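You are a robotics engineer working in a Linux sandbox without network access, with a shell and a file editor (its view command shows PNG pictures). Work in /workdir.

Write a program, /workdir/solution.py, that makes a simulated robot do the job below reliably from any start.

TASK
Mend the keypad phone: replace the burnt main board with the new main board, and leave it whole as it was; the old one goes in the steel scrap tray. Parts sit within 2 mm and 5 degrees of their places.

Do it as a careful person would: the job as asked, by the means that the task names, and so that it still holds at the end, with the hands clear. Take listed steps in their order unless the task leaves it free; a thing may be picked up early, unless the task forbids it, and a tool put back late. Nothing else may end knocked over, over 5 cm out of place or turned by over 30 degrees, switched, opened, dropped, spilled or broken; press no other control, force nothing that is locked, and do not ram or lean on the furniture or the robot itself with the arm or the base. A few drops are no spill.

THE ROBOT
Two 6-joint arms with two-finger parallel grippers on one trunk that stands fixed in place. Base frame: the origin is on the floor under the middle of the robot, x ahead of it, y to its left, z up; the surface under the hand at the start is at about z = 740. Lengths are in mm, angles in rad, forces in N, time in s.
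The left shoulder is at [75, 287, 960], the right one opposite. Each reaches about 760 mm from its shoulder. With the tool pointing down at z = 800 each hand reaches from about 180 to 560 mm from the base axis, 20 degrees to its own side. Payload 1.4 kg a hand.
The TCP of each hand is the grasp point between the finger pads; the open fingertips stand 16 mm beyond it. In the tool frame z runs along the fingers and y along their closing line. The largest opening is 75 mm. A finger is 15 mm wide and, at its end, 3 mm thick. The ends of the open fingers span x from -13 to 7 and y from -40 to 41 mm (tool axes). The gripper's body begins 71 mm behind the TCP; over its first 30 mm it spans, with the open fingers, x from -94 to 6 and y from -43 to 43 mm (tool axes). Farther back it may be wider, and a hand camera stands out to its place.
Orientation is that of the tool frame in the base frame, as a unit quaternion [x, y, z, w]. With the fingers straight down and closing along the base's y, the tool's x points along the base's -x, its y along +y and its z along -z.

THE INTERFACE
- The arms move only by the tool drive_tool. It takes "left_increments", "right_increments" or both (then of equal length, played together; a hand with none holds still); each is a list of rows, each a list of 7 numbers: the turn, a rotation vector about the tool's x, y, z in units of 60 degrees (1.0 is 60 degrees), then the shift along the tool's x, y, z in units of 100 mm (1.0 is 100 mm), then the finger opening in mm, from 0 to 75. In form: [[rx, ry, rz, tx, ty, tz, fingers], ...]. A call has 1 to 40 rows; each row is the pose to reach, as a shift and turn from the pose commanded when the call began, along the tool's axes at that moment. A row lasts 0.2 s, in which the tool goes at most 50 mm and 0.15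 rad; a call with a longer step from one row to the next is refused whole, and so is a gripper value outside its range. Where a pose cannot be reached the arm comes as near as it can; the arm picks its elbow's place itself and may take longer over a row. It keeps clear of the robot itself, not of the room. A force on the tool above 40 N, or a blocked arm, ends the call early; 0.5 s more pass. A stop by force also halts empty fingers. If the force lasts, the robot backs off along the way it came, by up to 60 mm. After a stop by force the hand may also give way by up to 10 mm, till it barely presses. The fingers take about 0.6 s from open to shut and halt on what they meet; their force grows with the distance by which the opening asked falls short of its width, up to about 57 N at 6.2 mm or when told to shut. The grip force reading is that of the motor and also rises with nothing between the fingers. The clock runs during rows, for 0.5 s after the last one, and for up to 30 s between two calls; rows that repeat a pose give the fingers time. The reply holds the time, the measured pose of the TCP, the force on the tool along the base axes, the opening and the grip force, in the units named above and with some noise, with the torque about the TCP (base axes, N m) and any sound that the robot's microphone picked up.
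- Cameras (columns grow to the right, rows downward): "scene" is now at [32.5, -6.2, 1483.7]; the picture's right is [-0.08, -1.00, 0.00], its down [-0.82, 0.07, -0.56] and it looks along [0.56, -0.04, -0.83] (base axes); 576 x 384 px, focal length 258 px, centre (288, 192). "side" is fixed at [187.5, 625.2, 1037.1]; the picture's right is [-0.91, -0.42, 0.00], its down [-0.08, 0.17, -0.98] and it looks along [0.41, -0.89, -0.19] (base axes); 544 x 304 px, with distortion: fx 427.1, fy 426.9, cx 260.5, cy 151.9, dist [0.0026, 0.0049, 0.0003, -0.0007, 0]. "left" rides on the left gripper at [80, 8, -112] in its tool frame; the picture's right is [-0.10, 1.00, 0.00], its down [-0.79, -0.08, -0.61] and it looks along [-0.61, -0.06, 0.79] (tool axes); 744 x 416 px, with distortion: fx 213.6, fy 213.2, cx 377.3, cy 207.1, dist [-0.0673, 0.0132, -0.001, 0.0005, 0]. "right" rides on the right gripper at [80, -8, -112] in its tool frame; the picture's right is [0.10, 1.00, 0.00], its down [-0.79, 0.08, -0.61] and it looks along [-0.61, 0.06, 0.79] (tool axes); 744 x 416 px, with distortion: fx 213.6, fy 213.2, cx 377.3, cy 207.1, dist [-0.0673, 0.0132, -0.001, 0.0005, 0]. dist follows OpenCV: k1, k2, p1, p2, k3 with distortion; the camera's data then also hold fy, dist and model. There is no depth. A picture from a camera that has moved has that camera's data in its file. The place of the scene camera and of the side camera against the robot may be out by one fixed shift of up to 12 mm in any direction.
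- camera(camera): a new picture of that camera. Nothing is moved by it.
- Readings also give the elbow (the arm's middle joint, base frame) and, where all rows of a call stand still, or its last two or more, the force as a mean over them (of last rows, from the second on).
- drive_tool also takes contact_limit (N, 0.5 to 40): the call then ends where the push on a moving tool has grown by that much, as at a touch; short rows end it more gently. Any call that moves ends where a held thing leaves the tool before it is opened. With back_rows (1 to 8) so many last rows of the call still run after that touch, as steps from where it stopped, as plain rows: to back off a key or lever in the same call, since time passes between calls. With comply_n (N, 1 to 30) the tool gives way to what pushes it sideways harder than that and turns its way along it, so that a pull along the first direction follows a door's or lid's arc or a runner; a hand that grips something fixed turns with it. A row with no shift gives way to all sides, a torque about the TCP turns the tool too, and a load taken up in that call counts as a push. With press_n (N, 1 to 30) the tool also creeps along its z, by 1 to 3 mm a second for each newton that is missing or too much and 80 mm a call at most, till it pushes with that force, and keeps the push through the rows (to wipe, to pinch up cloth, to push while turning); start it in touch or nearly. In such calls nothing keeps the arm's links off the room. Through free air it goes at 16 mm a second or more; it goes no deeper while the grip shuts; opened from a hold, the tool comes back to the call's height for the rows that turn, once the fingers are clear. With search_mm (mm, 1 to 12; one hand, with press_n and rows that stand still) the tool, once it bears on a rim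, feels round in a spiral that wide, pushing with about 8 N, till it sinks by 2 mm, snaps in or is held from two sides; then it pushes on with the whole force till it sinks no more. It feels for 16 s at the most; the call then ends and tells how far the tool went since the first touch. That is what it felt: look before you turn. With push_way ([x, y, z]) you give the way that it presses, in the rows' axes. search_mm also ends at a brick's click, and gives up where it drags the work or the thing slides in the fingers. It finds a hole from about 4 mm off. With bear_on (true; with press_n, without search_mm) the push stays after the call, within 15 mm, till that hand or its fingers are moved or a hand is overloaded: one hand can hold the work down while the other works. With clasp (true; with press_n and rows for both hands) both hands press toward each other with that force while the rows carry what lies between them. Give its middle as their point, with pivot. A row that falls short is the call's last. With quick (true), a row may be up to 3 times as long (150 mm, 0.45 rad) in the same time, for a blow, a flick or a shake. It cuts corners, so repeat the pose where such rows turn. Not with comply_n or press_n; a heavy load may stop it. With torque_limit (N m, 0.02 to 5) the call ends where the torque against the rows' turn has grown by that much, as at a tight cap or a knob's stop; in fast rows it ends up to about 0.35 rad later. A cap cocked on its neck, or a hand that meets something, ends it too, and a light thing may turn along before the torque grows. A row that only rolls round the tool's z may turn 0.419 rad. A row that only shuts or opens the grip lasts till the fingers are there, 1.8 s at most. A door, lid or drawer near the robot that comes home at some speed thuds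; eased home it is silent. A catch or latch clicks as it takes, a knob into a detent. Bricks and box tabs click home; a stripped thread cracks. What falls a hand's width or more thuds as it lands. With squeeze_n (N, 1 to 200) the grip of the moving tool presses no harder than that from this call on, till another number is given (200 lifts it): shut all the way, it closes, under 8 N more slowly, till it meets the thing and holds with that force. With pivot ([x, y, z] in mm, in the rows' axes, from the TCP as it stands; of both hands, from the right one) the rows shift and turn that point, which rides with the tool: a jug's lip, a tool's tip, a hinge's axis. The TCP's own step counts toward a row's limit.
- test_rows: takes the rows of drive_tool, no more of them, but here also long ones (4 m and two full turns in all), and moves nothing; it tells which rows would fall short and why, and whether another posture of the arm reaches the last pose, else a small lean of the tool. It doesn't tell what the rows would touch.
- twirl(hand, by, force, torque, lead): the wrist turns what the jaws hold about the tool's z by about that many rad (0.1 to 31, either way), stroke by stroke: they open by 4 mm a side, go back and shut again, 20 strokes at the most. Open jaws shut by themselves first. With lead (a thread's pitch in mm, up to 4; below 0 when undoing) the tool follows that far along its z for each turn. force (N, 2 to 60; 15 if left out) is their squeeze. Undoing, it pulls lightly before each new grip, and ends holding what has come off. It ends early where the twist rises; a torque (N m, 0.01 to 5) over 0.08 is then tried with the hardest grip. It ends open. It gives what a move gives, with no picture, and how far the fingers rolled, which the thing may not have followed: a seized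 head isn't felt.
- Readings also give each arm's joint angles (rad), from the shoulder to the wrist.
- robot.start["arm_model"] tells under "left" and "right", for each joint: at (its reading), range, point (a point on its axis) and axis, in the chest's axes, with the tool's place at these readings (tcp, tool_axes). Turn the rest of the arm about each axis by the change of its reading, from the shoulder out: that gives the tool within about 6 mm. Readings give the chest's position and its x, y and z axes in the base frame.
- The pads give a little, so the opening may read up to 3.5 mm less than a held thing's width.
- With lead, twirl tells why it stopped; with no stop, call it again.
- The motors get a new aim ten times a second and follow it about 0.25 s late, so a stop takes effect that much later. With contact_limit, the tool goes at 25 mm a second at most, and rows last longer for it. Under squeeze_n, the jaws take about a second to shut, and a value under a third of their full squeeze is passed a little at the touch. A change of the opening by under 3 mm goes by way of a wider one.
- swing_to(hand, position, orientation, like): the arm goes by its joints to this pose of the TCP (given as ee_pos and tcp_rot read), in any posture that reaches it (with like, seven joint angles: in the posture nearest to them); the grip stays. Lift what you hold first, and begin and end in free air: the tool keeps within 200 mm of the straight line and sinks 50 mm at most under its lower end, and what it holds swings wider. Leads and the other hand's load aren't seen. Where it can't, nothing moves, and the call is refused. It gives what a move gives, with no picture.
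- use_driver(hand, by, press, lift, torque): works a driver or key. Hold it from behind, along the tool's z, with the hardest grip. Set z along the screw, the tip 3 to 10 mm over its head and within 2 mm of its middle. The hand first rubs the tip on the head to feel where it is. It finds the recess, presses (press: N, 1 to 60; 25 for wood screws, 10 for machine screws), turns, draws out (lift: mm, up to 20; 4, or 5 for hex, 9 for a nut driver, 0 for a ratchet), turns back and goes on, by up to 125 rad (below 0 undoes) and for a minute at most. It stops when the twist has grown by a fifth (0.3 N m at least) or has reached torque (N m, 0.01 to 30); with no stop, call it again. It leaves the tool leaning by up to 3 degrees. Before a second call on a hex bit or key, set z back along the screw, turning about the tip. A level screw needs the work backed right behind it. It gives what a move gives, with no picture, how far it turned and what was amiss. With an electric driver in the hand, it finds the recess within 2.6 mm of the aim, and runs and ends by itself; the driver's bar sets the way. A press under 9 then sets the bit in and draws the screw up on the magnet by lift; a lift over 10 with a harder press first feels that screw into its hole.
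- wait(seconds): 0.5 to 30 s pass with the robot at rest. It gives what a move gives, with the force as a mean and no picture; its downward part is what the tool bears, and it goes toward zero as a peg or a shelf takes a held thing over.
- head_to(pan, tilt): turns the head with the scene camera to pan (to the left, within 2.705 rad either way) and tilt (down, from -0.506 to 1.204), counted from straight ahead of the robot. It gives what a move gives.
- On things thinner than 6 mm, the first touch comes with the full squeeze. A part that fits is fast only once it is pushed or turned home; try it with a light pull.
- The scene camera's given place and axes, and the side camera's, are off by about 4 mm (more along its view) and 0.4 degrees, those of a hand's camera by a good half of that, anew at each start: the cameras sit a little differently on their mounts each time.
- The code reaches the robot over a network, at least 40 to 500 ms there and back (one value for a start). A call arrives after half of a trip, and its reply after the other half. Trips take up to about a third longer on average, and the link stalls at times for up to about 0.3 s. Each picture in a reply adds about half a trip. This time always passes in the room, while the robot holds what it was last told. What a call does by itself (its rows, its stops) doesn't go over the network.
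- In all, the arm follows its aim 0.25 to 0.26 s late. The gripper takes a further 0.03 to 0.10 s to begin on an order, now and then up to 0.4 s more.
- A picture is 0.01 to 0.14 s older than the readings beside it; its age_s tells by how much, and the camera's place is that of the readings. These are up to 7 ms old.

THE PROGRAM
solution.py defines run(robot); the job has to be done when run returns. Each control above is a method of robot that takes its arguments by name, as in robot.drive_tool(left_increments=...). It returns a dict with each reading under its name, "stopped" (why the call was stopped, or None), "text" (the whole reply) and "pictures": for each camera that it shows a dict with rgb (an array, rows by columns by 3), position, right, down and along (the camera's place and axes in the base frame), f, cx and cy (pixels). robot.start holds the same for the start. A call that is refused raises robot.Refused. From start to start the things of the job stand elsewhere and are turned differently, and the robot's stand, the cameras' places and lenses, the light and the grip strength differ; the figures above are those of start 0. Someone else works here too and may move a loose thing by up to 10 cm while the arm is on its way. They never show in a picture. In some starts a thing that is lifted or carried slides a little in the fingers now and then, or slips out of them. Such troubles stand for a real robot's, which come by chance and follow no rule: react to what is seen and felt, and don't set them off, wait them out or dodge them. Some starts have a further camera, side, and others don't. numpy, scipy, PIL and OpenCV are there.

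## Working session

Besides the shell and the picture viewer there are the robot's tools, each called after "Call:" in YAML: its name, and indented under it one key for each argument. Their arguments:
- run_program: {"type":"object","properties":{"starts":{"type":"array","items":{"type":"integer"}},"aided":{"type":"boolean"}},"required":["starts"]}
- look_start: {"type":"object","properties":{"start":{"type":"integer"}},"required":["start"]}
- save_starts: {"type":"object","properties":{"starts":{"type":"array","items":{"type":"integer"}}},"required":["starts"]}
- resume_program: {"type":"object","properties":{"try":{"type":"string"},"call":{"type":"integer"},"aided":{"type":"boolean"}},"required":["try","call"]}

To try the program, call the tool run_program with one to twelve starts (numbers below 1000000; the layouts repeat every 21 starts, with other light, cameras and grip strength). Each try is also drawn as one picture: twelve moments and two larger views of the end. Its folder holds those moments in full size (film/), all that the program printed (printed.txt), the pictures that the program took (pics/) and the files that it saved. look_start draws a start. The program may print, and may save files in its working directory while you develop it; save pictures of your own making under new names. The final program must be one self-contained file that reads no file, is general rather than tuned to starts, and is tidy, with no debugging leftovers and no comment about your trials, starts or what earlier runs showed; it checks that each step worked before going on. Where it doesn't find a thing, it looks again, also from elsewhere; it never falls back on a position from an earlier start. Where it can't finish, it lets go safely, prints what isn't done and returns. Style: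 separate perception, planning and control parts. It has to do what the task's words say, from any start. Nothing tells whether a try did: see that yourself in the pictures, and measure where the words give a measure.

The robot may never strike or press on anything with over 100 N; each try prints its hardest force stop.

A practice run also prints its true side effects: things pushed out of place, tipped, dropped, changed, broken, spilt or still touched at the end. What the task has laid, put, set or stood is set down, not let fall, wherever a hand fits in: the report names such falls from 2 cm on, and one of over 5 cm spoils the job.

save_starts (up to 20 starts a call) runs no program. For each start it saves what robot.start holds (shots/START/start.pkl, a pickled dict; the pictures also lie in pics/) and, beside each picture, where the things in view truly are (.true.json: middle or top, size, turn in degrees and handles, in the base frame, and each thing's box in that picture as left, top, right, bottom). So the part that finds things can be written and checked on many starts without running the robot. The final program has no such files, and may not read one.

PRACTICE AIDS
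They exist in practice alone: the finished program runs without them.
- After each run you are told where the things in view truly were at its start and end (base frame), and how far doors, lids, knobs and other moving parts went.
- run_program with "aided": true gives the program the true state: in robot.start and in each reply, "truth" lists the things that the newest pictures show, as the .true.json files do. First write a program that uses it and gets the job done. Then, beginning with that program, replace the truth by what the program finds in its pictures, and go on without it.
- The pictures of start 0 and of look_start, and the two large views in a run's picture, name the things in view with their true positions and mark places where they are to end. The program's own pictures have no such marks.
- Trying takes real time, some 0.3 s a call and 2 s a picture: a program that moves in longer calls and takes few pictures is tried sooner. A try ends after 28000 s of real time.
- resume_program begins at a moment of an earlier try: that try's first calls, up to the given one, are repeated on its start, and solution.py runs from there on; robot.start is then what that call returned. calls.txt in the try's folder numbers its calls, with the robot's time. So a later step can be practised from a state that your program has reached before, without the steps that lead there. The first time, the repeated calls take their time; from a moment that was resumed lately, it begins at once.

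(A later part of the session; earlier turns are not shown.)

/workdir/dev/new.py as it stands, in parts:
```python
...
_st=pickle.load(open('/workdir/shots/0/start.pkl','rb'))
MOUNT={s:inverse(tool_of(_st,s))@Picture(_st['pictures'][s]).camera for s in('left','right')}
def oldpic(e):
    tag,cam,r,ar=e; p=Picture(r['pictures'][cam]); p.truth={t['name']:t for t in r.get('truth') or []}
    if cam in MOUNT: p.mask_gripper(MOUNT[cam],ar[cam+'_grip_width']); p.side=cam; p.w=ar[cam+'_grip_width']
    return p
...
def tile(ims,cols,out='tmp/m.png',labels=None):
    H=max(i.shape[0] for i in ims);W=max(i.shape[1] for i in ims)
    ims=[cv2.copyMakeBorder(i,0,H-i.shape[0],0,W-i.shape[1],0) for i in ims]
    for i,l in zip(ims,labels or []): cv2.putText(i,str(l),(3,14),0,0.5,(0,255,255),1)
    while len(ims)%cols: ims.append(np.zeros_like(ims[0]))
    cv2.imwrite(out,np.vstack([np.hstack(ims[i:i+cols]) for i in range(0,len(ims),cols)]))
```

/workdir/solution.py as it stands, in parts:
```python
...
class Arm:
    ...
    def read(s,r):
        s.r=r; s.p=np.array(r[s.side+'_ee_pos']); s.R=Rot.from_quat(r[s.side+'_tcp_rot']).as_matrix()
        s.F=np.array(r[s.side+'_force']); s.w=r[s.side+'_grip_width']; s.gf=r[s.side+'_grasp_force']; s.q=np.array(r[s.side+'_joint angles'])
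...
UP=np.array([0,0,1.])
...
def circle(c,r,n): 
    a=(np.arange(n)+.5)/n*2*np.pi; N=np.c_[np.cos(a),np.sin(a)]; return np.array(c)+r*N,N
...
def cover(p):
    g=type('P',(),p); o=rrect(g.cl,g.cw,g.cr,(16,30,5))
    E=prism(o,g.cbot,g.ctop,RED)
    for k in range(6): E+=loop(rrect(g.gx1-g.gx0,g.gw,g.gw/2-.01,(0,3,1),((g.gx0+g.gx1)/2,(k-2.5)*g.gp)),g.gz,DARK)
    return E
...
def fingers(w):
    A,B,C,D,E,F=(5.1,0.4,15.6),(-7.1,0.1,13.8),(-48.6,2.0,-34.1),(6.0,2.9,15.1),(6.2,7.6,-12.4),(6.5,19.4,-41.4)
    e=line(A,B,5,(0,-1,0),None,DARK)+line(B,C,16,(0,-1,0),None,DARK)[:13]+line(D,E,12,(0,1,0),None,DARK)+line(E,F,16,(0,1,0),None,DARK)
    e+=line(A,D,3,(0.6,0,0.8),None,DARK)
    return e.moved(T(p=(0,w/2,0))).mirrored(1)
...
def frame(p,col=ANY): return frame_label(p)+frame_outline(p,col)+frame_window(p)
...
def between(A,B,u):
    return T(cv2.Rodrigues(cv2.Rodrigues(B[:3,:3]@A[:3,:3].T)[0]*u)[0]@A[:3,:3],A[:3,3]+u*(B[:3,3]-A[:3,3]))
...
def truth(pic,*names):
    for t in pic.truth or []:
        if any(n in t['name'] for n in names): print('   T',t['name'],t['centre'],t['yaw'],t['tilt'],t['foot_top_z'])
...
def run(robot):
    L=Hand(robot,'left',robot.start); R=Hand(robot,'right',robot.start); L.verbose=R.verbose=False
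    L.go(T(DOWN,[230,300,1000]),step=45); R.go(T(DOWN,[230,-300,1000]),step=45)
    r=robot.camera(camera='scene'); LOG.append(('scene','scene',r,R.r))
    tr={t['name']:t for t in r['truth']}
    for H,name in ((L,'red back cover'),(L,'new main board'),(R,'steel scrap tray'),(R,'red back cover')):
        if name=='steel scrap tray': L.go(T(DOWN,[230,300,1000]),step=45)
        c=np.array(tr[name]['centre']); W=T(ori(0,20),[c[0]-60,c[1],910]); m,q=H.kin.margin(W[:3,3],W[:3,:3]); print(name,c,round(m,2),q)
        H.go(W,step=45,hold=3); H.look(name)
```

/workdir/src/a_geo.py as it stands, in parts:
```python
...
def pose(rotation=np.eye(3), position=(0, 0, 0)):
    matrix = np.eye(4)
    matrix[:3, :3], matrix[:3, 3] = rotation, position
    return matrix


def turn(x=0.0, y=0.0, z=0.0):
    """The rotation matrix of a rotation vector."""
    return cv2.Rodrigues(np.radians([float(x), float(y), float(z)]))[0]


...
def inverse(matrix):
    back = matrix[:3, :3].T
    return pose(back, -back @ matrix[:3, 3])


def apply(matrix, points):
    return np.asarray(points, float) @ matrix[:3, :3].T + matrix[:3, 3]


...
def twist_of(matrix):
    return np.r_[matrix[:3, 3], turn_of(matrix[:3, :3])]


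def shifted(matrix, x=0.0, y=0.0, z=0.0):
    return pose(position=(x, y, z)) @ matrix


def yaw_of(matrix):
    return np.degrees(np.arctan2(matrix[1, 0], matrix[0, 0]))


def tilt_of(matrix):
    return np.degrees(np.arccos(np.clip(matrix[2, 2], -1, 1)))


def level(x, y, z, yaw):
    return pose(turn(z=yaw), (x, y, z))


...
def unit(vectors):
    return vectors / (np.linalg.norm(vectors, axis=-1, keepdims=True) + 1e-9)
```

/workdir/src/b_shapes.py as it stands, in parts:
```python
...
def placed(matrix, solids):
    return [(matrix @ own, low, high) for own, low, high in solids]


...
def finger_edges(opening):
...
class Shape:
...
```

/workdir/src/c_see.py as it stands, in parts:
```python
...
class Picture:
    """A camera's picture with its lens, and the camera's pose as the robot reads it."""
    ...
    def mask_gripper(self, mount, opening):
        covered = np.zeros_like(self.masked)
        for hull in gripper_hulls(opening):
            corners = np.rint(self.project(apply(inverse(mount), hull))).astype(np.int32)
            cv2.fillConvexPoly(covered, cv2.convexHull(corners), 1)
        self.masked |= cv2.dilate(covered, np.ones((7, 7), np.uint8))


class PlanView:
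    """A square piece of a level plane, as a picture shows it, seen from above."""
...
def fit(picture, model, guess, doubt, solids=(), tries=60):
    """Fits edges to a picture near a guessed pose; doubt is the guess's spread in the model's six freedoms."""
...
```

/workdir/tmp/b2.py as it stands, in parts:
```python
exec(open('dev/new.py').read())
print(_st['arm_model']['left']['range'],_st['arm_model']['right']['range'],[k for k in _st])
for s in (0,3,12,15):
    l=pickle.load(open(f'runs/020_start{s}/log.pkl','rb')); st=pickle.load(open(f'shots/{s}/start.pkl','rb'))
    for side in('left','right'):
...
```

```bash
cd /workdir/src
cat >> c_see.py <<'E'
def follow(picture, shape, guess, near, far, solids=()):
    """Fits a shape where it is expected; a fit from further off is taken only if it is clearly better."""
    close = fit(picture, shape.edges, guess, near, solids, 30)
    wide = fit(picture, shape.edges, guess, far, solids, 200)
    return wide if wide.score > close.score + 0.06 else close


def true_mount(picture, given, opening):
    """The hand camera's pose in the tool frame, corrected by where it sees the fingers."""
    match = fit(picture, finger_edges(opening), inverse(given), (2, 2, 3, 0.15, 0.15, 0.15))
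    return inverse(match.pose) if match.score > 0.6 else given


def clutter(picture, middle, reach):
    """The places on the table's plane that show anything but a plain surface."""
    view = PlanView(picture, picture.camera, middle, reach, 4.0)
    smooth = cv2.GaussianBlur(view.image, (0, 0), 1.0)
    slope = np.hypot(cv2.Sobel(smooth, cv2.CV_32F, 1, 0), cv2.Sobel(smooth, cv2.CV_32F, 0, 1)).max(2)
    return view.places[(slope > 0.3 * (smooth.mean(2) + 40)) | ~view.valid]


E
cat > d_plan.py <<'E'
# ======================================================================================
# Planning
# ======================================================================================

TABLE = 740.0                                  # about; the hand cameras refine every height
BENCH, BENCH_REACH = (470.0, 0.0), 390.0       # the stretch of table that the hands can serve
DOWNWARD = np.diag([-1.0, 1.0, -1.0])
FINGERTIP = np.array([6.0, 0.0, 15.3])         # the fingers' lowest corner, in the tool frame
STIFFNESS = np.array([80, 80, 80, 10, 10, 10.0])                # of the joints, N m / rad
PLAY = np.array([0.004, 0.013, -0.015, 0.010, 0.008, 0.005])    # how far friction holds each joint off its aim


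@dataclass(eq=False)
class Thing:
    name: str
    shape: Shape
    lies_at: float           # the height of its frame over the table, where it is first looked for
    pose: np.ndarray = None  # where it was last seen


@dataclass(eq=False)
class Part(Thing):
    point: tuple = None      # where the fingertips hold it
    depth: tuple = None      # the lowest and highest fingertip that still give a good hold
    yaws: tuple = None       # the directions from which the hand may come
    width: float = None      # between the fingers
    opening: float = None
    hover: float = None      # how far above its seat it is clear of everything
    snaps: bool = False
    seat: np.ndarray = None  # its pose in the phone's frame as it was found


def phone_parts():
    board = dict(point=(-44, 0, 3.8), depth=(2.0, 6.0), yaws=(90, -90), width=17.2, opening=34, hover=6)
    return (Part("back cover", COVER, 30, point=(0, 0, 2.5), depth=(0, 5.5), yaws=(0, 180),
                 width=58.8, opening=75, hover=12, snaps=True),
            Part("battery", BATTERY, 30, point=(12, 0, 5.8), depth=(4, 7.4), yaws=(0, 180),
                 width=32.8, opening=46, hover=9),
            Part("middle frame", FRAME, 30, point=(0, 0, 1.7), depth=(0.3, 2.9), yaws=(0, 180),
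                 width=55.0, opening=68, hover=9, snaps=True),
            Part("burnt board", BOARD, 30, **board), Part("new board", BOARD, 14, **board))


class Arm:
    """The kinematics of one arm."""

    JOINTS = [0, 1, 3, 4, 5, 6]

    def __init__(self, start, side):
        model = start["arm_model"][side]
        chest = pose(np.array(start["chest axes"]).T, start["chest position"])
        self.zero, self.limits = np.array(model["at"])[self.JOINTS], np.array(model["range"])[self.JOINTS]
        self.points = apply(chest, np.array(model["point"])[self.JOINTS])
        self.axes = unit(np.array(model["axis"])[self.JOINTS] @ chest[:3, :3].T)
        self.tool = chest @ pose(Rotation.from_matrix(np.array(model["tool_axes"]).T).as_matrix(), model["tcp"])
        self.rest = pose(DOWNWARD, (230, 300 if side == "left" else -300, 1000))

    def forward(self, angles):
        """The tool's pose and its Jacobian."""
        matrix, axes, points = np.eye(4), [], []
        for axis, point, angle in zip(self.axes, self.points, angles - self.zero):
            axes.append(matrix[:3, :3] @ axis)
            points.append(apply(matrix, point))
            swing = cv2.Rodrigues(axis * angle)[0]
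            matrix = matrix @ pose(swing, point - swing @ point)
        tool = matrix @ self.tool
        return tool, np.vstack([np.cross(axes, tool[:3, 3] - points).T, np.transpose(axes)])

    def solve(self, goal, angles=(0.3, 0.7, 1.3, 0.9, 1.57, 0.0)):
        """The joint angles for a tool pose, and whether they reach it."""
        angles, scale = np.array(angles), np.array([1, 1, 1, 200, 200, 200.0])
        for _ in range(25):
            tool, jacobian = self.forward(angles)
            error = scale * np.r_[goal[:3, 3] - tool[:3, 3], cv2.Rodrigues(goal[:3, :3] @ tool[:3, :3].T)[0].ravel()]
            if np.linalg.norm(error) < 0.02:
                return angles, True
            jacobian = jacobian * scale[:, None]
            step = np.linalg.solve(jacobian.T @ jacobian + 4 * np.eye(6), jacobian.T @ error)
            angles = angles + step * min(1, 0.4 / np.abs(step).max())
        return angles, False

    def ease(self, goal):
        """About 1 for a steady posture; less as the elbow straightens or a joint nears its end."""
        angles, reached = self.solve(goal)
        room = min((angles - self.limits[:, 0]).min(), (self.limits[:, 1] - angles).min())
        return min(angles[2], 1.05, 0.3 + 4 * room) if reached else -1.0

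    def yielding(self, angles, force):
        """How far the joints' aims must lie beyond the joints for the fingertips to push with this force."""
        tool, jacobian = self.forward(angles)
        return jacobian.T @ np.r_[force, np.cross(tool[:3, :3] @ FINGERTIP, force)] / 1000 / STIFFNESS


def hand_at(tip, yaw, lean):
    """The tool pose with its fingertips at a place, leaning back toward its camera's side."""
    rotation = turn(z=yaw) @ DOWNWARD @ turn(y=-lean)
    return pose(rotation, np.array(tip, float) - rotation @ FINGERTIP)


def grip_on(part, yaw, lean):
    """The tool's pose in a part's frame; the pads bear 3 mm ahead of their lowest corner."""
    return hand_at(part.point - turn(z=yaw) @ (3, 0, 0), yaw, lean)


def choose_grip(arms, part, fine, rough=()):
    """The side and grip that serve best at all the part's given poses, and how well they serve."""
    options = []
    for side, arm in arms.items():
        for yaw in part.yaws:
            for lean in range(15, 50, 5):
                grip = grip_on(part, yaw, lean)
                ease = min([arm.ease(shifted(place @ grip, z=15)) for place in fine]
                           + [arm.ease(shifted(place @ grip, z=25)) + 0.25 for place in rough])
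                options.append((ease - 0.004 * (lean - 15), side, grip))
    ease, side, grip = max(options, key=lambda option: option[0])
    return side, grip, ease


def footprint(shape, place, margin):
    """Points that cover a shape's ground plan and a margin round it."""
    xs, ys = (np.linspace(-half - margin, half + margin, int(half / 3)) for half in shape.half)
    return apply(place, [(x, y, 0) for x in xs for y in ys])


def overlaps(shape, place, points, margin):
    """Whether any of the points lies on a shape's ground plan or within a margin (along, across) of it."""
    return (np.abs(apply(inverse(place), points)[:, :2]) < np.add(shape.half, margin)).all(1).any()


def choose_parking(arm, part, grip, phone, taken):
    """A free spot on the table near the phone from which the part can be picked up again with the same grip."""
    x, y = phone[:2, 3]
    spots = [level(x - back, y + aside, TABLE - part.shape.bottom, yaw_of(phone))
             for back in range(90, 250, 10) for aside in range(-220, 221, 10)]
    spots.sort(key=lambda spot: np.linalg.norm(spot[:2, 3] - (x, y)))
    for needed in (1.0, 0.85, 0.7):
        for spot in spots:
            if not overlaps(part.shape, spot, taken, (14, 26)) and arm.ease(spot @ grip) >= needed:
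                return spot
    return None


def viewpoint(arm, place, swing=0.0):
    """A tool pose from which the hand camera overlooks a place; swing turns it round that place."""
    outward = np.asarray(place[:2]) - arm.points[0][:2]
    yaw = np.clip(np.degrees(np.arctan2(outward[1], outward[0])), -25, 25) + swing
    for back in range(60, 300, 20):
        tool = hand_at((*place[:2], TABLE + 150) - turn(z=yaw) @ (back, 0, 0), yaw, 20)
        if arm.ease(tool) >= 0.9:
            return tool
    return None


E
cat > e_act.py <<'E'
# ======================================================================================
# Control: one hand
# ======================================================================================

class Setback(Exception):
    """A step went wrong in a way that another try may put right."""


class Stuck(Exception):
    """The job cannot be finished."""


class Hand:
    """Drives one hand in the room's frame, allowing for the error of its readings as last seen at the jig."""

    def __init__(self, robot, side):
        self.robot, self.side, self.arm = robot, side, Arm(robot.start, side)
        self.note(robot.start)
        self.command, self.opening = self.reading, 75.0 if self.width > 74 else self.width
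        picture = Picture(robot.start["pictures"][side])
        self.given_mount = inverse(self.reading) @ picture.camera
        self.mount = true_mount(picture, self.given_mount, self.opening)
        self.sightings = []                      # pairs of a reading and the pose that was seen with it
        self.bias = (np.eye(3), np.zeros(3))
        self.trim = np.zeros(3)                  # what the arm has lately fallen short by
        self.load = self.hold = None             # the part in the fingers, and its pose in the tool frame
        self.sounds, self.resting = "", False

    # ---- readings

    def note(self, reply):
        self.reading = pose(Rotation.from_quat(reply[f"{self.side}_tcp_rot"]).as_matrix(), reply[f"{self.side}_ee_pos"])
        self.angles = np.array(reply[f"{self.side}_joint angles"])[Arm.JOINTS]
        self.width, self.squeeze = reply[f"{self.side}_grip_width"], reply[f"{self.side}_grasp_force"]

    @property
    def tool(self):
        return pose(self.bias[0] @ self.reading[:3, :3], self.reading[:3, 3] + self.bias[1])

    @property
    def camera(self):
        return self.tool @ self.mount

    def as_read(self, tool):
        return pose(self.bias[0].T @ tool[:3, :3], tool[:3, 3] - self.bias[1])

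    def sighted(self, camera):
        """Takes note of where the hand's camera truly is."""
        tool = camera @ inverse(self.mount)
        self.bias = (tool[:3, :3] @ self.reading[:3, :3].T, tool[:3, 3] - self.reading[:3, 3])
        self.sightings = [old for old in self.sightings if np.dot(gap(old[0], tool), (1, 3)) > 60] + [(tool, self.bias)]

    def recall(self, tool):
        """Goes by the error that was seen in the posture most like this one."""
        if self.sightings:
            self.bias = min(self.sightings, key=lambda old: np.dot(gap(old[0], tool), (1, 3)))[1]

    def look(self):
        picture = Picture(self.robot.camera(camera=self.side)["pictures"][self.side])
        picture.mask_gripper(self.mount, self.width)
        self.reading = picture.camera @ inverse(self.given_mount)
        return picture

    # ---- moves

    def drive(self, path):
        """Plays poses, given as the robot reads them, one for each row."""
        self.resting = False
        for first in range(0, len(path), 40):
            stretch = path[first:first + 40]
            steps = [twist_of(inverse(self.command) @ row) for row in stretch]
            rows = [[*(step[3:] / 60).tolist(), *(step[:3] / 100).tolist(), float(self.opening)] for step in steps]
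            reply = self.robot.drive_tool(**{f"{self.side}_increments": rows})
            self.note(reply)
            self.sounds += " ".join(text for text in reply["text"].split("\n") if text.startswith("heard"))
            cut_short = reply["stopped"] or "out of reach" in reply["text"]
            self.command = self.reading if cut_short else stretch[-1]
            if self.load and (self.squeeze < 12 or abs(self.width - self.load.width) > 6):
                raise Setback(f"the {self.load.name} left the fingers")
            if cut_short:
                raise Setback(f"the {self.side} hand {reply['stopped'] or 'cannot reach so far'}")

    def route(self, goals, stride):
        path = [self.command]
        for goal in goals:
            start, end = path[-1], self.as_read(goal)
            distance, angle = gap(start, end)
            count = int(max(distance / stride, angle / 6)) + 1
            path += [between(start, end, (k + 1) / count) for k in range(count)]
        return path[1:]

    def go(self, *goals, stride=30.0, pause=0):
        path = self.route(goals, stride)
        self.drive(path + path[-1:] * pause)

    def travel(self, goal, height):
        """Goes up to a safe height, across, and down to the goal."""
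        start = self.tool
        if start[2, 3] < height - 5:
            self.go(shifted(start, z=height + 4 - start[2, 3]), stride=15)
        self.recall(goal)
        self.trim = np.zeros(3)
        self.go(shifted(goal, z=max(height - goal[2, 3], 0)), goal, pause=2)

    def shaken(self, aims, swings):
        """Rows that shake the joints about these aims, so that friction does not hold them off."""
        return [self.arm.forward(aim + PLAY * swing * (-1) ** k)[0] for k, (aim, swing) in enumerate(zip(aims, swings))]

    def settle(self, goal, within, tries=4):
        """Brings the fingertips to a goal, again and again till the readings are within a box about it."""
        for _ in range(tries):
            above, aim = (shifted(goal, *self.trim + lift * UP) for lift in (4, 0))
            high, low = (self.arm.solve(self.as_read(tool), self.angles)[0] for tool in (above, aim))
            aims = low + np.outer(np.linspace(1, -1, 16).clip(0), high - low)
            self.drive(self.route([above], 10) + self.shaken(aims, np.linspace(2.5, 0, 16)))
            miss = apply(goal, FINGERTIP) - apply(self.tool, FINGERTIP)
            if (np.abs(miss) < within).all():
                return
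            self.trim = np.clip(self.trim + 0.4 * miss, -4, 4)

    def ease_in(self, goal, force):
        """Lowers the hand to a goal, and bears down there with a force while a dying shake lets things slide."""
        start = self.arm.solve(self.command, self.angles)[0]
        end = self.arm.solve(self.as_read(shifted(goal, *self.trim)), self.angles)[0]
        push = self.arm.yielding(end, -force * UP)
        aims = ([start + share * (end - start) for share in np.linspace(0.15, 1, 6)]
                + [end + share * push for share in np.linspace(0.2, 2.4, 12).clip(0, 1)])
        self.drive(self.shaken(aims, np.r_[np.full(6, 1.8), np.linspace(1.8, 0, 12)]))

    def relax(self):
        """Stops pushing and pulling: aims at where the hand is."""
        self.go(self.tool, stride=8)

    def set_fingers(self, opening):
        self.opening = opening
        self.drive([self.command] * 2)

    def let_go(self, opening):
        """Opens where it is and rises clear."""
        self.load = None
        self.relax()
        self.set_fingers(opening)
        self.go(shifted(self.tool, z=12), shifted(self.tool, z=32), stride=8, pause=2)

    def rest(self):
        if not self.resting:
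            self.opening = 75.0 if self.load is None else self.opening
            self.travel(self.arm.rest, TABLE + 110)
            self.resting = True


# ======================================================================================
# Control: the job
# ======================================================================================

CLEAR = 24.0          # a part that is so far above its seat passes over the phone
NEAR, FAR = (1.2, 1.2, 1.2, 0.8, 0.8, 0.8), (6, 6, 5, 2.5, 2.5, 3)
SLID = (4, 4, 3, 5, 7, 6)
GOOD = 0.55           # the least score of a match that is believed


class Repair:
    def __init__(self, robot):
        self.robot = robot
        self.hands = {side: Hand(robot, side) for side in ("left", "right")}
        self.arms = {side: hand.arm for side, hand in self.hands.items()}
        self.parts = self.cover, self.battery, self.frame, self.burnt, self.new = phone_parts()
        self.tray = Thing("scrap tray", TRAY, 6)
        self.phone = self.clutter = None
        self.stack = []   # the parts that are in the phone, from the bottom up

    def steps(self):
        outer = (self.cover, self.battery, self.frame)
        return ([("find the phone, the new board and the tray", self.survey, ())]
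                + [(f"take off the {part.name}", self.transfer, (part, self.park)) for part in outer]
                + [("put the burnt board in the scrap tray", self.transfer, (self.burnt, self.scrap))]
                + [(f"fit the {part.name}", self.transfer, (part, self.install)) for part in (self.new, *outer[::-1])])

    # ---- finding things

    def use(self, side):
        """The hand of that side, with the other one out of its way."""
        self.hands["right" if side == "left" else "left"].rest()
        return self.hands[side]

    def overview(self):
        for hand in self.hands.values():
            hand.rest()
        return Picture(self.robot.camera(camera="scene")["pictures"]["scene"])

    def is_other(self, thing, place):
        """Whether a place is that of some other thing that could be mistaken for this one."""
        rivals = [part.pose for part in self.parts if part.shape is thing.shape and part is not thing]
        rivals += [self.phone] if thing is self.tray else []
        return any(rival is not None and gap(rival, place)[0] < 40 for rival in rivals)

    def spot(self, picture, thing, height):
        """Where the scene camera shows a thing, the likeliest place first."""
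        matches = search(picture, picture.camera, thing.shape, (*BENCH, TABLE + height), BENCH_REACH, 3.0, (3, 3, 3, 0.5, 0.5, 2))
        places = [picture.camera @ match.pose for match in matches if match.score > 0.35]
        return [level(*place[:2, 3], TABLE + height, yaw_of(place)) for place in places if not self.is_other(thing, place)]

    def survey(self):
        picture = self.overview()
        self.clutter = clutter(picture, (*BENCH, TABLE), BENCH_REACH)
        for place in self.spot(picture, self.cover, self.cover.lies_at):
            self.phone = place
            side = choose_grip(self.arms, self.cover, [place])[0]
            if self.find_jig(self.use(side), closed=True):
                break
        else:
            raise Stuck("the keypad phone is not to be found")
        self.stack = [self.burnt, self.frame, self.battery, self.cover]
        for part in self.stack:
            part.pose, part.seat = self.phone, np.eye(4)
        for thing in (self.new, self.tray):
            thing.pose = next(iter(self.spot(picture, thing, thing.lies_at)), None)
            if thing.pose is None:
                self.locate(thing)

    def find_jig(self, hand, closed=False):
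        """Shows a hand the jig from above, which tells how far its readings are off."""
        shape = Shape(JIG.edges, JIG.solids + COVER.bulk, [], JIG.half, JIG.bottom, JIG.face)
        for swing in (0, 25, -25):
            view = viewpoint(hand.arm, self.phone[:3, 3], swing)
            if view is None:
                continue
            hand.travel(view, TABLE + 110)
            picture = hand.look()
            match = search(picture, hand.camera, shape, self.phone[:3, 3], 70, 2.0, (4, 4, 8, 2.5, 2.5, 2))[0]
            if match.score < GOOD:
                continue
            ways = [match.pose, match.pose @ pose(turn(z=180))]
            if closed:
                scores = [fit(picture, COVER.edges, way, NEAR).score for way in ways]
                if max(scores) < GOOD:
                    return False
                found = ways[np.argmax(scores)]
                if gap(hand.camera @ found, self.phone)[1] > 90:
                    self.phone = self.phone @ pose(turn(z=180))
            found = min(ways, key=lambda way: gap(hand.camera @ way, self.phone)[1])
            hand.sighted(self.phone @ inverse(found))
            return True
        return False

    def shading(self, thing, place):
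        """The solids that may hide a thing at a place, in its own frame."""
        solids = list(thing.shape.solids)
        for part in self.parts:
            if part is not thing and part.pose is not None and gap(part.pose, place)[0] < 150:
                solids += placed(inverse(place) @ part.pose, part.shape.solids if isinstance(thing, Part) else part.shape.bulk)
        return solids

    def observe(self, hand, thing=None, picture=None):
        """One look: finds the held part in the fingers, the hand at the jig, and a thing where it is expected."""
        picture = picture or hand.look()
        part = hand.load
        if part:
            part.pose = hand.tool @ hand.hold
            match = follow(picture, part.shape, inverse(hand.mount) @ hand.hold, NEAR, SLID, self.shading(part, part.pose))
            if match.score < GOOD:
                raise Setback(f"the {part.name} does not lie in the fingers as it should")
            hand.hold = hand.mount @ match.pose
        if np.linalg.norm(hand.tool[:2, 3] - self.phone[:2, 3]) < 75:
            jig = Thing("jig", JIG, 0)
            match = follow(picture, JIG, inverse(hand.camera) @ self.phone, NEAR, FAR, self.shading(jig, self.phone))
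            if match.score < GOOD:
                raise Setback("the jig is not seen where it should be")
            hand.sighted(self.phone @ inverse(match.pose))
        if part:
            part.pose = hand.tool @ hand.hold
        if thing is None:
            return True
        match = follow(picture, thing.shape, inverse(hand.camera) @ thing.pose, NEAR, FAR, self.shading(thing, thing.pose))
        if match.score >= GOOD:
            thing.pose = hand.camera @ match.pose
        return match.score >= GOOD

    def find_from_above(self, hand, thing, place, swing):
        view = viewpoint(hand.arm, place[:3, 3], swing)
        if view is None:
            return False
        hand.travel(view, TABLE + 110)
        picture = hand.look()
        matches = [match for height in (3 - thing.shape.bottom, 30)
                   for match in search(picture, hand.camera, thing.shape, (*place[:2, 3], TABLE + height), 130, 1.6, (3, 3, 8, 4, 4, 3))
                   if match.score >= GOOD and not self.is_other(thing, hand.camera @ match.pose)]
        if matches:
            thing.pose = hand.camera @ max(matches, key=lambda match: match.score).pose
        return bool(matches)

    def locate(self, thing, hand=None):
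        """Looks for a thing round where it was, then where the scene camera suggests, then all along the bench."""
        def places():
            if thing.pose is not None:
                yield thing.pose, 0
            yield from ((place, 0) for place in self.spot(self.overview(), thing, 3 - thing.shape.bottom)[:2])
            if thing.pose is not None:
                yield from ((thing.pose, swing) for swing in (30, -30))
            yield from ((pose(position=(x, y, TABLE)), 0) for y in (200, 0, -200) for x in (380, 560))

        for place, swing in places():
            side = hand.side if hand else "left" if place[1, 3] > -20 else "right"
            if self.find_from_above(self.use(side), thing, place, swing):
                return
        raise Stuck(f"the {thing.name} is not to be found")

    def misfit(self, part):
        """How far a part is from its seat: shifts and turns in the phone's frame."""
        return twist_of(inverse(self.phone @ part.seat) @ part.pose)

    def is_seated(self, part):
        off = self.misfit(part)
        lifted_edge = off[2] + np.abs(np.radians(off[3:5])) @ part.shape.half[::-1]
        return (np.abs(off[:2]) < 1.6).all() and abs(off[5]) < 2.5 and off[2] < 0.7 and lifted_edge < 1.5

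    # ---- moving parts

    def transfer(self, part, put):
        """Picks a part up and puts it somewhere; after a setback it is looked for and taken afresh."""
        for _ in range(6):
            hand = None
            try:
                fine = [part.pose] + ([self.phone] if put == self.install else [])
                side, grip, ease = choose_grip(self.arms, part, fine, [self.in_tray()] if put == self.scrap else [])
                if ease < 0.3:
                    raise Stuck(f"the {part.name} lies out of reach")
                hand = self.use(side)
                self.pick(hand, part, grip)
                put(hand, part)
                return
            except Setback as setback:
                print(f"Setback: {setback}.")
                self.recover(hand, part)
                if put == self.install and self.is_seated(part) and not part.snaps:
                    self.stack.append(part)
                    return
        raise Stuck(f"the {part.name} could not be handled")

    def recover(self, hand, part):
        if hand.load and hand.squeeze >= 12:
            self.lay_down(hand, self.parking(hand, part))
        else:
            if hand.load:
                part.pose = hand.tool @ hand.hold
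            hand.let_go(part.opening)
        self.locate(part, hand)

    def pick(self, hand, part, grip):
        if not hand.sightings and not self.find_jig(hand):
            raise Stuck(f"the {hand.side} hand cannot see the jig")
        hand.opening = part.opening
        hand.travel(shifted(part.pose @ grip, z=34), TABLE + 75)
        if not self.observe(hand, part):
            raise Setback(f"the {part.name} is not where it was")
        for _ in range(6):
            hand.settle(part.pose @ grip, (2, 2, 0.9))
            if not self.observe(hand, part):
                raise Setback(f"the {part.name} is not where it was")
            if self.straddles(hand, part, grip):
                break
        else:
            raise Setback(f"the fingers do not settle round the {part.name}")
        if part in self.stack:
            part.seat = inverse(self.phone) @ part.pose
        hand.set_fingers(part.width - 9)
        if hand.squeeze < 12 or abs(hand.width - part.width) > 1.8:
            raise Setback(f"the fingers missed the {part.name}")
        hand.load, hand.hold = part, inverse(hand.tool) @ part.pose
        self.lift(hand, part)

    def straddles(self, hand, part, grip):
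        """Whether both fingertips stand where closing them gives a good hold."""
        tool = inverse(part.pose) @ hand.tool
        tips = apply(tool, [FINGERTIP + (0, side * part.width / 2, 0) for side in (-1, 1)])
        aside = np.abs(tips.mean(0) - apply(grip, FINGERTIP))[:2].max()
        return aside < 3 and gap(tool, grip)[1] < 3 and part.depth[0] <= tips[:, 2].min() and tips[:, 2].max() <= part.depth[1]

    def lift(self, hand, part):
        start = hand.tool
        for pull in (CLEAR + 4, 50):
            hand.go(shifted(start, z=pull), stride=2.5, pause=1)
            if hand.tool[2, 3] > start[2, 3] + 12:
                break
        else:
            hand.relax()
            hand.let_go(part.opening)
            raise Setback(f"the {part.name} does not come free")
        if part in self.stack:
            self.stack.remove(part)
        self.observe(hand)

    def carry(self, hand, place):
        """Takes the held part over the phone's height to a place."""
        tool = place @ inverse(hand.hold)
        hand.travel(tool, tool[2, 3] + self.phone[2, 3] + CLEAR - place[2, 3])

    def lay_down(self, hand, place):
        part = hand.load
        self.carry(hand, shifted(place, z=18))
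        hand.go(shifted(place @ inverse(hand.hold), z=-11), stride=4)
        part.pose = hand.tool @ hand.hold
        hand.let_go(part.opening)

    def parking(self, hand, part):
        taken = [self.clutter] + [footprint(thing.shape, thing.pose, 10) for thing in (*self.parts, self.tray) if thing is not part]
        spot = choose_parking(hand.arm, part, inverse(hand.hold), self.phone, np.concatenate(taken))
        if spot is None:
            raise Stuck(f"there is no room for the {part.name}")
        return spot

    def park(self, hand, part):
        self.lay_down(hand, self.parking(hand, part))
        if not self.observe(hand, part):
            raise Setback(f"the {part.name} is not seen on the table")

    def in_tray(self):
        """The burnt board's place in the tray, turned as it was in the phone."""
        yaw = yaw_of(self.phone) + (yaw_of(self.tray.pose) - yaw_of(self.phone) + 90) % 180 - 90
        return level(*self.tray.pose[:3, 3], yaw)

    def scrap(self, hand, part):
        self.carry(hand, shifted(self.in_tray(), z=45))
        if not self.observe(hand, self.tray):
            self.locate(self.tray, hand)
        self.lay_down(hand, self.in_tray())
        picture = hand.look()
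        if not (self.observe(hand, part, picture) and self.observe(hand, self.tray, picture)):
            raise Setback("the burnt board is not seen in the tray")
        corners = apply(inverse(self.tray.pose), footprint(part.shape, part.pose, 0))
        if (np.abs(corners) > (*TRAY.half, 10)).any():
            raise Setback("the burnt board does not lie flat in the tray")

    def install(self, hand, part):
        if part.seat is None:
            part.seat = self.burnt.seat
        seat = self.phone @ part.seat
        self.carry(hand, shifted(seat, z=CLEAR + 4))
        self.observe(hand)
        hand.sounds = ""
        for attempt in range(10):
            self.line_up(hand, part, shifted(seat, z=part.hover))
            for force in (3, 7):
                hand.ease_in(seat @ inverse(hand.hold), force)
                self.observe(hand)
                if self.is_home(hand, part) or np.abs(self.misfit(part)[:2]).max() > 1.6:
                    break
            if self.is_home(hand, part):
                break
            hand.go(shifted(hand.tool, z=part.hover + 4), stride=5)
        else:
            raise Setback(f"the {part.name} does not go into its seat")
        hand.let_go(part.opening)
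        if not (self.observe(hand, part) and self.is_seated(part)):
            raise Setback(f"the {part.name} is not in its seat")
        self.stack.append(part)

    def line_up(self, hand, part, place):
        for _ in range(3):
            hand.settle(place @ inverse(hand.hold), (1.0, 1.0, 2.5))
            self.observe(hand)
            off = self.misfit(part)
            if np.abs(off[:2]).max() < 1.2 and np.abs(off[3:]).max() < 1.0:
                return

    def is_home(self, hand, part):
        return "snap" in hand.sounds if part.snaps else self.is_seated(part)

    def withdraw(self):
        """Sets down whatever is still held and takes both hands away."""
        for hand in self.hands.values():
            try:
                if hand.load:
                    self.lay_down(hand, self.parking(hand, hand.load))
                hand.rest()
            except (Setback, Stuck, self.robot.Refused) as trouble:
                print(f"The {hand.side} hand is not back at rest: {trouble}.")


def run(robot):
    repair = Repair(robot)
    steps = repair.steps()
    for done, (words, action, arguments) in enumerate(steps):
        try:
            action(*arguments)
        except (Setback, Stuck, robot.Refused) as trouble:
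            print(f"Stopped, since {trouble}. Not done: {'; '.join(step[0] for step in steps[done:])}.")
            break
        print(f"Done: {words}.")
    repair.withdraw()
E
cd /workdir; cat > dev/wrap.py <<'E'

# ---------------- DEV WRAPPER ----------------
import pickle,time,os,sys,traceback
np.set_printoptions(precision=2,suppress=True,linewidth=200)
def pk(x): return np.array2string(np.asarray(x,float),precision=1,floatmode='fixed',separator=' ').replace('  ',' ').replace('  ',' ')
NAMES={'back cover':'red back cover','battery':'blue phone battery','middle frame':'grey middle frame','burnt board':'burnt main board','new board':'new main board','scrap tray':'steel scrap tray'}
class Proxy:
    def __init__(s,robot,n=0): s._r=robot; s.start=robot.start; s.Refused=robot.Refused; s.n=n; s.clock=0; s.npic=0; s.truth={}
    def __getattr__(s,k):
        if k.startswith('_'): raise AttributeError(k)
        def call(**kw):
            r=getattr(s._r,k)(**kw); s.n+=1; s.clock=r.get('clock',s.clock)
            if k=='camera': s.npic+=1; s.last=r; s.truth={t['name']:t for t in r.get('truth') or []}
            ex=[l[:150] for l in r['text'].split('\n') if k!='camera' and ('out of reach' in l or not l.startswith(('left','right','clock','chest','head')))]
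            if ex: print('   #%d t%.0f'%(s.n,s.clock),ex)
            return r
        return call
FITS=[]; CUR={}
def _shape_name(sh): return next((k for k,v in globals().items() if v is sh),'?')
_follow=follow
def follow(picture,shape,guess,near,far,solids=()):
    m=_follow(picture,shape,guess,near,far,solids); CUR.setdefault('f',[]).append('%s %.2f j%.1f/%.1f'%(_shape_name(shape)[:3],m.score,*gap(guess,m.pose)))
    FITS.append(dict(call=picture.call,side=picture.side,width=picture.width,mount=picture.mount,shape=_shape_name(shape),guess=guess,near=near,far=far,solids=solids,pose=m.pose,score=m.score,where=sys._getframe(3).f_code.co_name)); return m
_search=search
def search(picture,camera,shape,middle,*a):
    ms=_search(picture,camera,shape,middle,*a); print('    search',_shape_name(shape),' | '.join('%.2f %s %d t%.0f'%(m.score,(camera@m.pose)[:3,3].round(),yaw_of(camera@m.pose),tilt_of(camera@m.pose)) for m in ms[:3])); return ms
_look=Hand.look
def look(self):
    p=_look(self); p.call=self.robot.n; p.side=self.side; p.width=self.width; p.mount=self.mount; return p
Hand.look=look
_observe=Repair.observe
def observe(self,hand,thing=None,*a,**k):
    CUR['f']=[]
    try: return _observe(self,hand,thing,*a,**k)
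    finally:
        part=hand.load or thing; s=''
        if part is not None and part.pose is not None:
            if isinstance(part,Part) and gap(part.pose,self.phone)[0]<45: s='seat'+pk(twist_of(inverse(self.phone@(np.eye(4) if part.seat is None else part.seat))@part.pose))
            else: s='at'+pk(part.pose[:3,3])+' y%.0f t%.1f'%(yaw_of(part.pose),tilt_of(part.pose))
            if isinstance(part,Part): s+=' tips'+pk(np.r_[apply(inverse(part.pose)@hand.tool,FINGERTIP)[:2],apply(inverse(part.pose)@hand.tool,[FINGERTIP+(0,k*part.width/2,0) for k in(-1,1)])[:,2]])
            t=self.robot.truth.get(NAMES[part.name])
            if t: s+=' T%s %d/%d'%([int(v) for v in t['centre']],t['yaw'],t['tilt'])
        print('  #%d %s %s'%(self.robot.n,sys._getframe(1).f_code.co_name[:7],' '.join(CUR['f'])),s)
Repair.observe=observe
_choose=choose_grip
def choose_grip(arms,part,*a):
    r=_choose(arms,part,*a); print('    grip',part.name,r[0],'lean %.0f ease %.2f'%(180-tilt_of(r[1]),r[2])); return r
SET=[]
_drive=Hand.drive
def drive(self,path):
    f=sys._getframe(1)
    try: _drive(self,path)
    finally: SET.append((self.robot.n,f.f_code.co_name,f.f_back.f_code.co_name,self.side,path[-1],self.reading,self.trim.copy(),self.angles,self.width,self.squeeze))
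Hand.drive=drive
def snapshot(rep,k):
    robot=rep.robot; h=rep.hands['left']; r=h.resting; h.drive([h.command]); h.resting=r
    rep.robot=None
    for h in rep.hands.values(): h.robot=None
    S={'rep':{a:v for a,v in vars(rep).items() if a not in('hands','arms','parts','cover','battery','frame','burnt','new','tray','stack')},'hands':{s:{a:(vars(v) if a=='arm' else v and v.name if a=='load' else v) for a,v in vars(h).items()} for s,h in rep.hands.items()},
       'things':{t.name:(t.pose,getattr(t,'seat',None)) for t in (*rep.parts,rep.tray)},'stack':[p.name for p in rep.stack],'n':robot.n}
    pickle.dump(S,open(f'state{k}.pkl','wb')); print(f'STATE {k} at call {robot.n} t {robot.clock} pics {robot.npic}')
    rep.robot=robot
    for h in rep.hands.values(): h.robot=robot
def revive(robot,run,k):
    S=pickle.load(open(f'/workdir/runs/{run}/state{k}.pkl','rb')); robot.n=S['n']; real=robot.start
    robot.start=pickle.load(open('/workdir/shots/0/start.pkl','rb')); rep=Repair(robot); robot.start=real; vars(rep).update(S['rep']); rep.robot=robot
    by={t.name:t for t in (*rep.parts,rep.tray)}
    for n,(p,seat) in S['things'].items():
        by[n].pose=p
        if isinstance(by[n],Part): by[n].seat=seat
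    rep.stack=[by[n] for n in S['stack']]
    for s,h in rep.hands.items():
        d=dict(S['hands'][s]); vars(h.arm).update(d.pop('arm')); d['load']=by.get(d['load']); vars(h).update(d); h.robot=robot; h.note(real)
    return rep
RESUME=None; STOP=99; EXPERIMENT=None; SNAP=True
def run(robot):
    robot=Proxy(robot); t0=time.time(); c0=time.process_time()
    rep=revive(robot,*RESUME) if RESUME else Repair(robot); steps=rep.steps()
    try:
        for k,(words,action,arguments) in enumerate(steps):
            if RESUME and k<RESUME[1]: continue
            if k>=STOP: break
            try: action(*arguments)
            except (Setback,Stuck,robot.Refused) as trouble: print('STOPPED',repr(trouble)); break
            print('Done:',words)
            if SNAP: snapshot(rep,k+1)
        if EXPERIMENT: EXPERIMENT(rep)
        else: rep.withdraw()
    except Exception: print(traceback.format_exc())
    finally:
        pickle.dump((FITS,SET),open('fits.pkl','wb')); print('END t',robot.clock,'calls',robot.n,'pics',robot.npic,'real %.0f cpu %.0f'%(time.time()-t0,time.process_time()-c0))
E
cat > dev/b.sh <<'E'
#!/bin/sh
# dev build: b.sh [extra python appended]
cd /workdir; cat src/[a-e]_*.py dev/wrap.py > solution.py; for x in "$@"; do if [ -f "$x" ]; then cat "$x" >> solution.py; else echo "$x" >> solution.py; fi; done; python3 -m py_compile solution.py
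E
chmod +x dev/b.sh; dev/b.sh
cat > tmp/b3.py <<'E'
exec(open('dev/new.py').read())
arms={s:Arm(_st,s) for s in('left','right')}; P=phone_parts()
for y in(115,65,15,-85):
    J=level(507,y,770,-90); t=time.time(); out=[]
    for p,fine,rough in((P[0],[J],[]),(P[1],[J],[]),(P[3],[J],[level(512,y-195,746,-90)]),(P[4],[J,level(609,y+175,754,-96)],[]),(P[4],[J,level(565,y+225,754,-129)],[]),(P[4],[J,level(470,y+225,754,-57)],[])):
        s,g,e=choose_grip(arms,p,fine,rough); out.append('%s %s l%.0f %.2f'%(p.name[:6],s[0],180-tilt_of(g),e))
    print(y,out,'%.1fs'%(time.time()-t))
ims=[]
for s in (0,3,12,15):
    l=pickle.load(open(f'runs/020_start{s}/log.pkl','rb')); p=oldpic(l[0]); c=clutter(p,(*BENCH,TABLE),BENCH_REACH)
    m=search(p,p.camera,COVER,(*BENCH,770),BENCH_REACH,3.0,(3,3,3,.5,.5,2))[0]; J=p.camera@m.pose; J=level(*J[:2,3],770,yaw_of(J)); tk=[c]
    im=np.full((400,400,3),255,np.uint8)
    def put(X,col):
        for x in X: cv2.circle(im,(int(200-x[1]/2),int(200-(x[0]-470)/2)),1,col,-1)
    put(c,(0,0,0))
    for part in P[:3]:
        sd,g,e=choose_grip(arms,part,[J]); t=time.time(); sp=choose_parking(arms[sd],part,g,J,np.concatenate(tk)); print(s,part.name,(sp[:2,3]-J[:2,3]).round(),'%.1fs'%(time.time()-t)); tk.append(footprint(part.shape,sp,10)); put(footprint(part.shape,sp,0),(0,0,255))
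    ims.append(im)
tile(ims,4)
E
python3 tmp/b3.py
```

```text
115 ['back c l l15 1.05', 'batter l l15 1.05', 'burnt  l l25 1.01', 'new bo l l25 1.01', 'new bo l l30 0.99', 'new bo l l15 1.05'] 3.0s
65 ['back c l l20 1.03', 'batter l l25 1.01', 'burnt  l l35 0.97', 'new bo l l25 1.01', 'new bo l l25 1.01', 'new bo l l15 1.05'] 3.2s
15 ['back c l l30 0.99', 'batter l l35 0.97', 'burnt  r l35 0.96', 'new bo l l25 0.99', 'new bo l l25 1.01', 'new bo l l20 1.03'] 2.7s
-85 ['back c r l15 1.04', 'batter r l15 1.05', 'burnt  r l20 1.03', 'new bo l l35 0.97', 'new bo l l35 0.97', 'new bo l l35 0.97'] 2.4s
0 back cover [-120.    0.] 0.1s
0 battery [-100.  130.] 0.2s
0 middle frame [-120. -160.] 0.3s
3 back cover [-120.    0.] 0.1s
3 battery [-110. -130.] 0.2s
3 middle frame [-130.  160.] 0.3s
12 back cover [-120.   20.] 0.0s
12 battery [-110. -110.] 0.1s
12 middle frame [-120.  180.] 0.3s
15 back cover [-120.    0.] 0.1s
15 battery [-110. -130.] 0.2s
15 middle frame [-120.  160.] 0.3s
```

View /workdir/tmp/m.png

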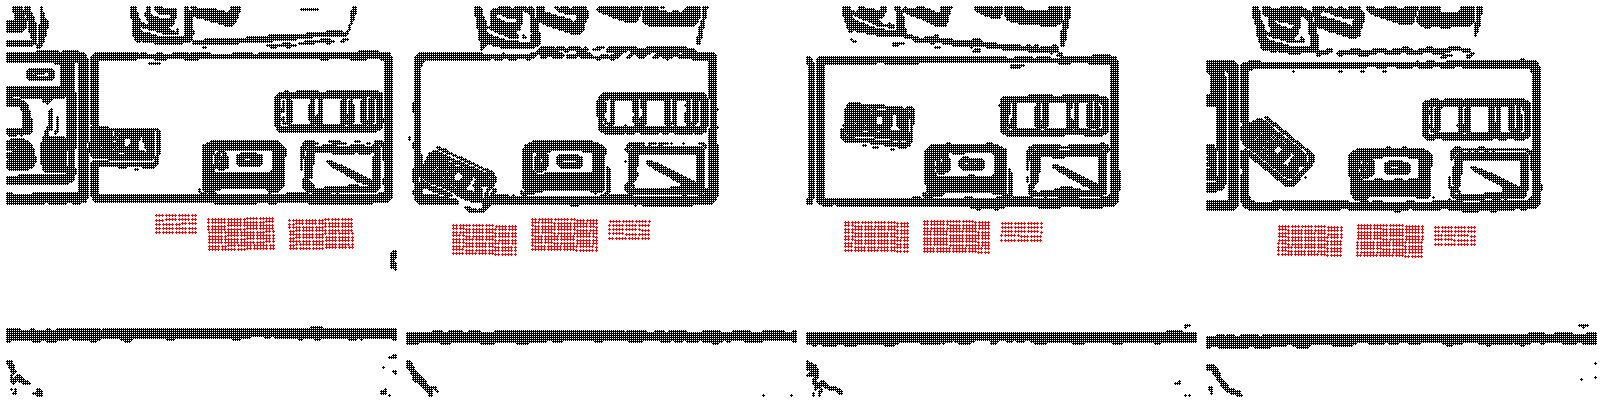

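Call:
run_program:
  starts: [5]
  aided: true

```text
start 5: the program ran to its end; ended at 341 s after 179 calls; force stops 0; side effects: none; picture: runs/021_start5/film.png
truly, at the start (base frame, mm): new main board middle [479.0, 274.0, 758.0], turned -94.0 degrees; front shell middle [507.0, 115.0, 769.0], turned -90.0 degrees; red back cover middle [507.0, 115.0, 776.0], turned -90.0 degrees; scrap top [512.0, -80.0, 746.0], turned -90.0 degrees; parts stand middle [479.0, 274.0, 748.0], turned -94.0 degrees; steel scrap tray middle [512.0, -80.0, 751.0], turned -90.0 degrees; blue main board middle [538.0, 477.0, 755.0], turned -90.0 degrees; parts stand middle [625.0, -55.0, 748.0], turned -90.0 degrees; white speaker cover middle [612.0, 489.0, 752.0], turned -90.0 degrees; black phone battery middle [538.0, 559.0, 757.0], turned -90.0 degrees
truly, at the end (base frame, mm): new main board middle [507.0, 115.0, 775.0], turned -90.0 degrees; front shell middle [507.0, 115.0, 769.0], turned -90.0 degrees; red back cover middle [507.0, 115.0, 776.0], turned -90.0 degrees; burnt main board middle [514.0, -85.0, 750.0], turned -91.0 degrees; scrap top [512.0, -80.0, 746.0], turned -90.0 degrees; parts stand middle [479.0, 274.0, 748.0], turned -94.0 degrees; steel scrap tray middle [512.0, -80.0, 751.0], turned -90.0 degrees; blue main board middle [538.0, 477.0, 755.0], turned -90.0 degrees
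.9 0.1 1.9 1.6] T[508, 116, 782] -90/1
   #128 t253 ['heard: snap']
  #129 install FRA 0.80 j1.2/0.3 JIG 0.93 j1.1/0.1 seat[ 0.0 -0.0 0.0 0.2 -0.0 -0.2] tips[-1.7 -0.1 1.7 1.3] T[507, 115, 775] -90/0
  #133 install JIG 0.89 j1.8/0.2 FRA 0.75 j0.6/0.7 seat[ 0.1 -0.1 -0.5 0.1 -0.7 -0.1] tips[-1.1 -0.9 28.5 27.5] T[507, 115, 775] -90/0
Done: fit the middle frame
STATE 7 at call 134 t 258.5 pics 41
    grip battery left lean 15 ease 1.04
  #136 pick BAT 1.00 j0.7/0.2 at[406.4 -12.8 736.2] y-89 t0.3 tips[11.8 3.0 43.1 43.2] T[398, -31, 743] -90/0
  #139 pick BAT 1.00 j0.8/0.3 at[405.9 -13.4 736.4] y-89 t0.5 tips[9.4 0.6 5.0 5.0] T[398, -31, 743] -90/0
  #142 lift BAT 1.00 j0.6/0.2 at[404.8 -11.5 758.9] y-89 t1.0 tips[9.2 0.0 5.1 5.1] T[397, -29, 765] -90/1
  #145 install BAT 1.00 j0.0/0.0 JIG 0.91 j1.0/0.1 seat[-1.9 -0.8 31.3 0.5 0.1 0.5] tips[9.2 0.0 5.1 5.1] T[506, 105, 809] -90/0
  #147 line_up BAT 0.99 j0.0/0.0 JIG 0.90 j0.6/0.1 seat[-0.9 0.4 6.8 -0.3 0.4 0.1] tips[9.2 0.0 5.1 5.0] T[508, 104, 784] -90/1
  #149 install BAT 1.00 j0.1/0.1 JIG 0.94 j0.7/0.0 seat[ 0.4 0.3 -0.1 0.1 0.2 0.1] tips[9.1 0.0 5.2 5.1] T[507, 103, 777] -90/0
  #153 install JIG 0.90 j1.1/0.2 BAT 0.92 j0.3/0.2 seat[ 0.3 0.3 0.2 0.1 -0.0 -0.1] tips[ 7.9 -2.2 30.2 29.8] T[507, 103, 777] -90/0
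Done: fit the battery
STATE 8 at call 154 t 293.1 pics 48
    grip back cover left lean 15 ease 1.05
  #156 pick COV 0.99 j2.1/0.3 at[385.1 115.4 738.8] y-89 t0.1 tips[-5.1 5.6 38.1 38.5] T[379, 113, 746] -90/0
  #158 pick COV 0.98 j0.5/0.1 at[385.0 115.9 738.8] y-89 t0.1 tips[-2.6 1.3 1.9 2.2] T[379, 113, 746] -90/0
  #161 lift COV 0.98 j1.1/0.1 at[384.5 117.0 763.5] y-89 t0.5 tips[-2.4 0.0 1.8 2.0] T[378, 114, 770] -90/0
  #164 install COV 1.00 j0.2/0.1 JIG 0.95 j1.0/0.1 seat[ 3.9 1.1 28.9 0.4 0.3 0.0] tips[-2.3 -0.0 1.7 1.8] T[508, 111, 804] -90/0
  #168 line_up COV 0.99 j0.1/0.1 JIG 0.97 j1.5/0.2 seat[-0.6 1.5 11.4 -0.1 0.2 0.1] tips[-2.3 -0.0 1.7 1.7] T[509, 115, 787] -90/1
  #170 line_up COV 1.00 j0.0/0.1 JIG 0.97 j0.3/0.2 seat[ 0.6 0.9 11.7 -0.1 0.2 -0.1] tips[-2.3 -0.0 1.7 1.7] T[508, 114, 787] -90/0
   #171 t330 ['heard: snap']
  #172 install COV 0.99 j0.1/0.3 JIG 0.93 j0.4/0.1 seat[-0.1 0.1 0.2 0.1 0.1 0.0] tips[-2.4 -0.1 1.9 1.8] T[507, 115, 776] -90/0
  #176 install JIG 0.91 j1.2/0.1 COV 1.00 j0.2/0.1 seat[-0.1 -0.1 -0.1 -0.0 0.1 -0.1] tips[-2.3 -1.4 29.1 28.6] T[507, 115, 776] -90/0
Done: fit the back cover
STATE 9 at call 177 t 335.8 pics 56
END t 341.3 calls 179 pics 56 real 500 cpu 23
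```

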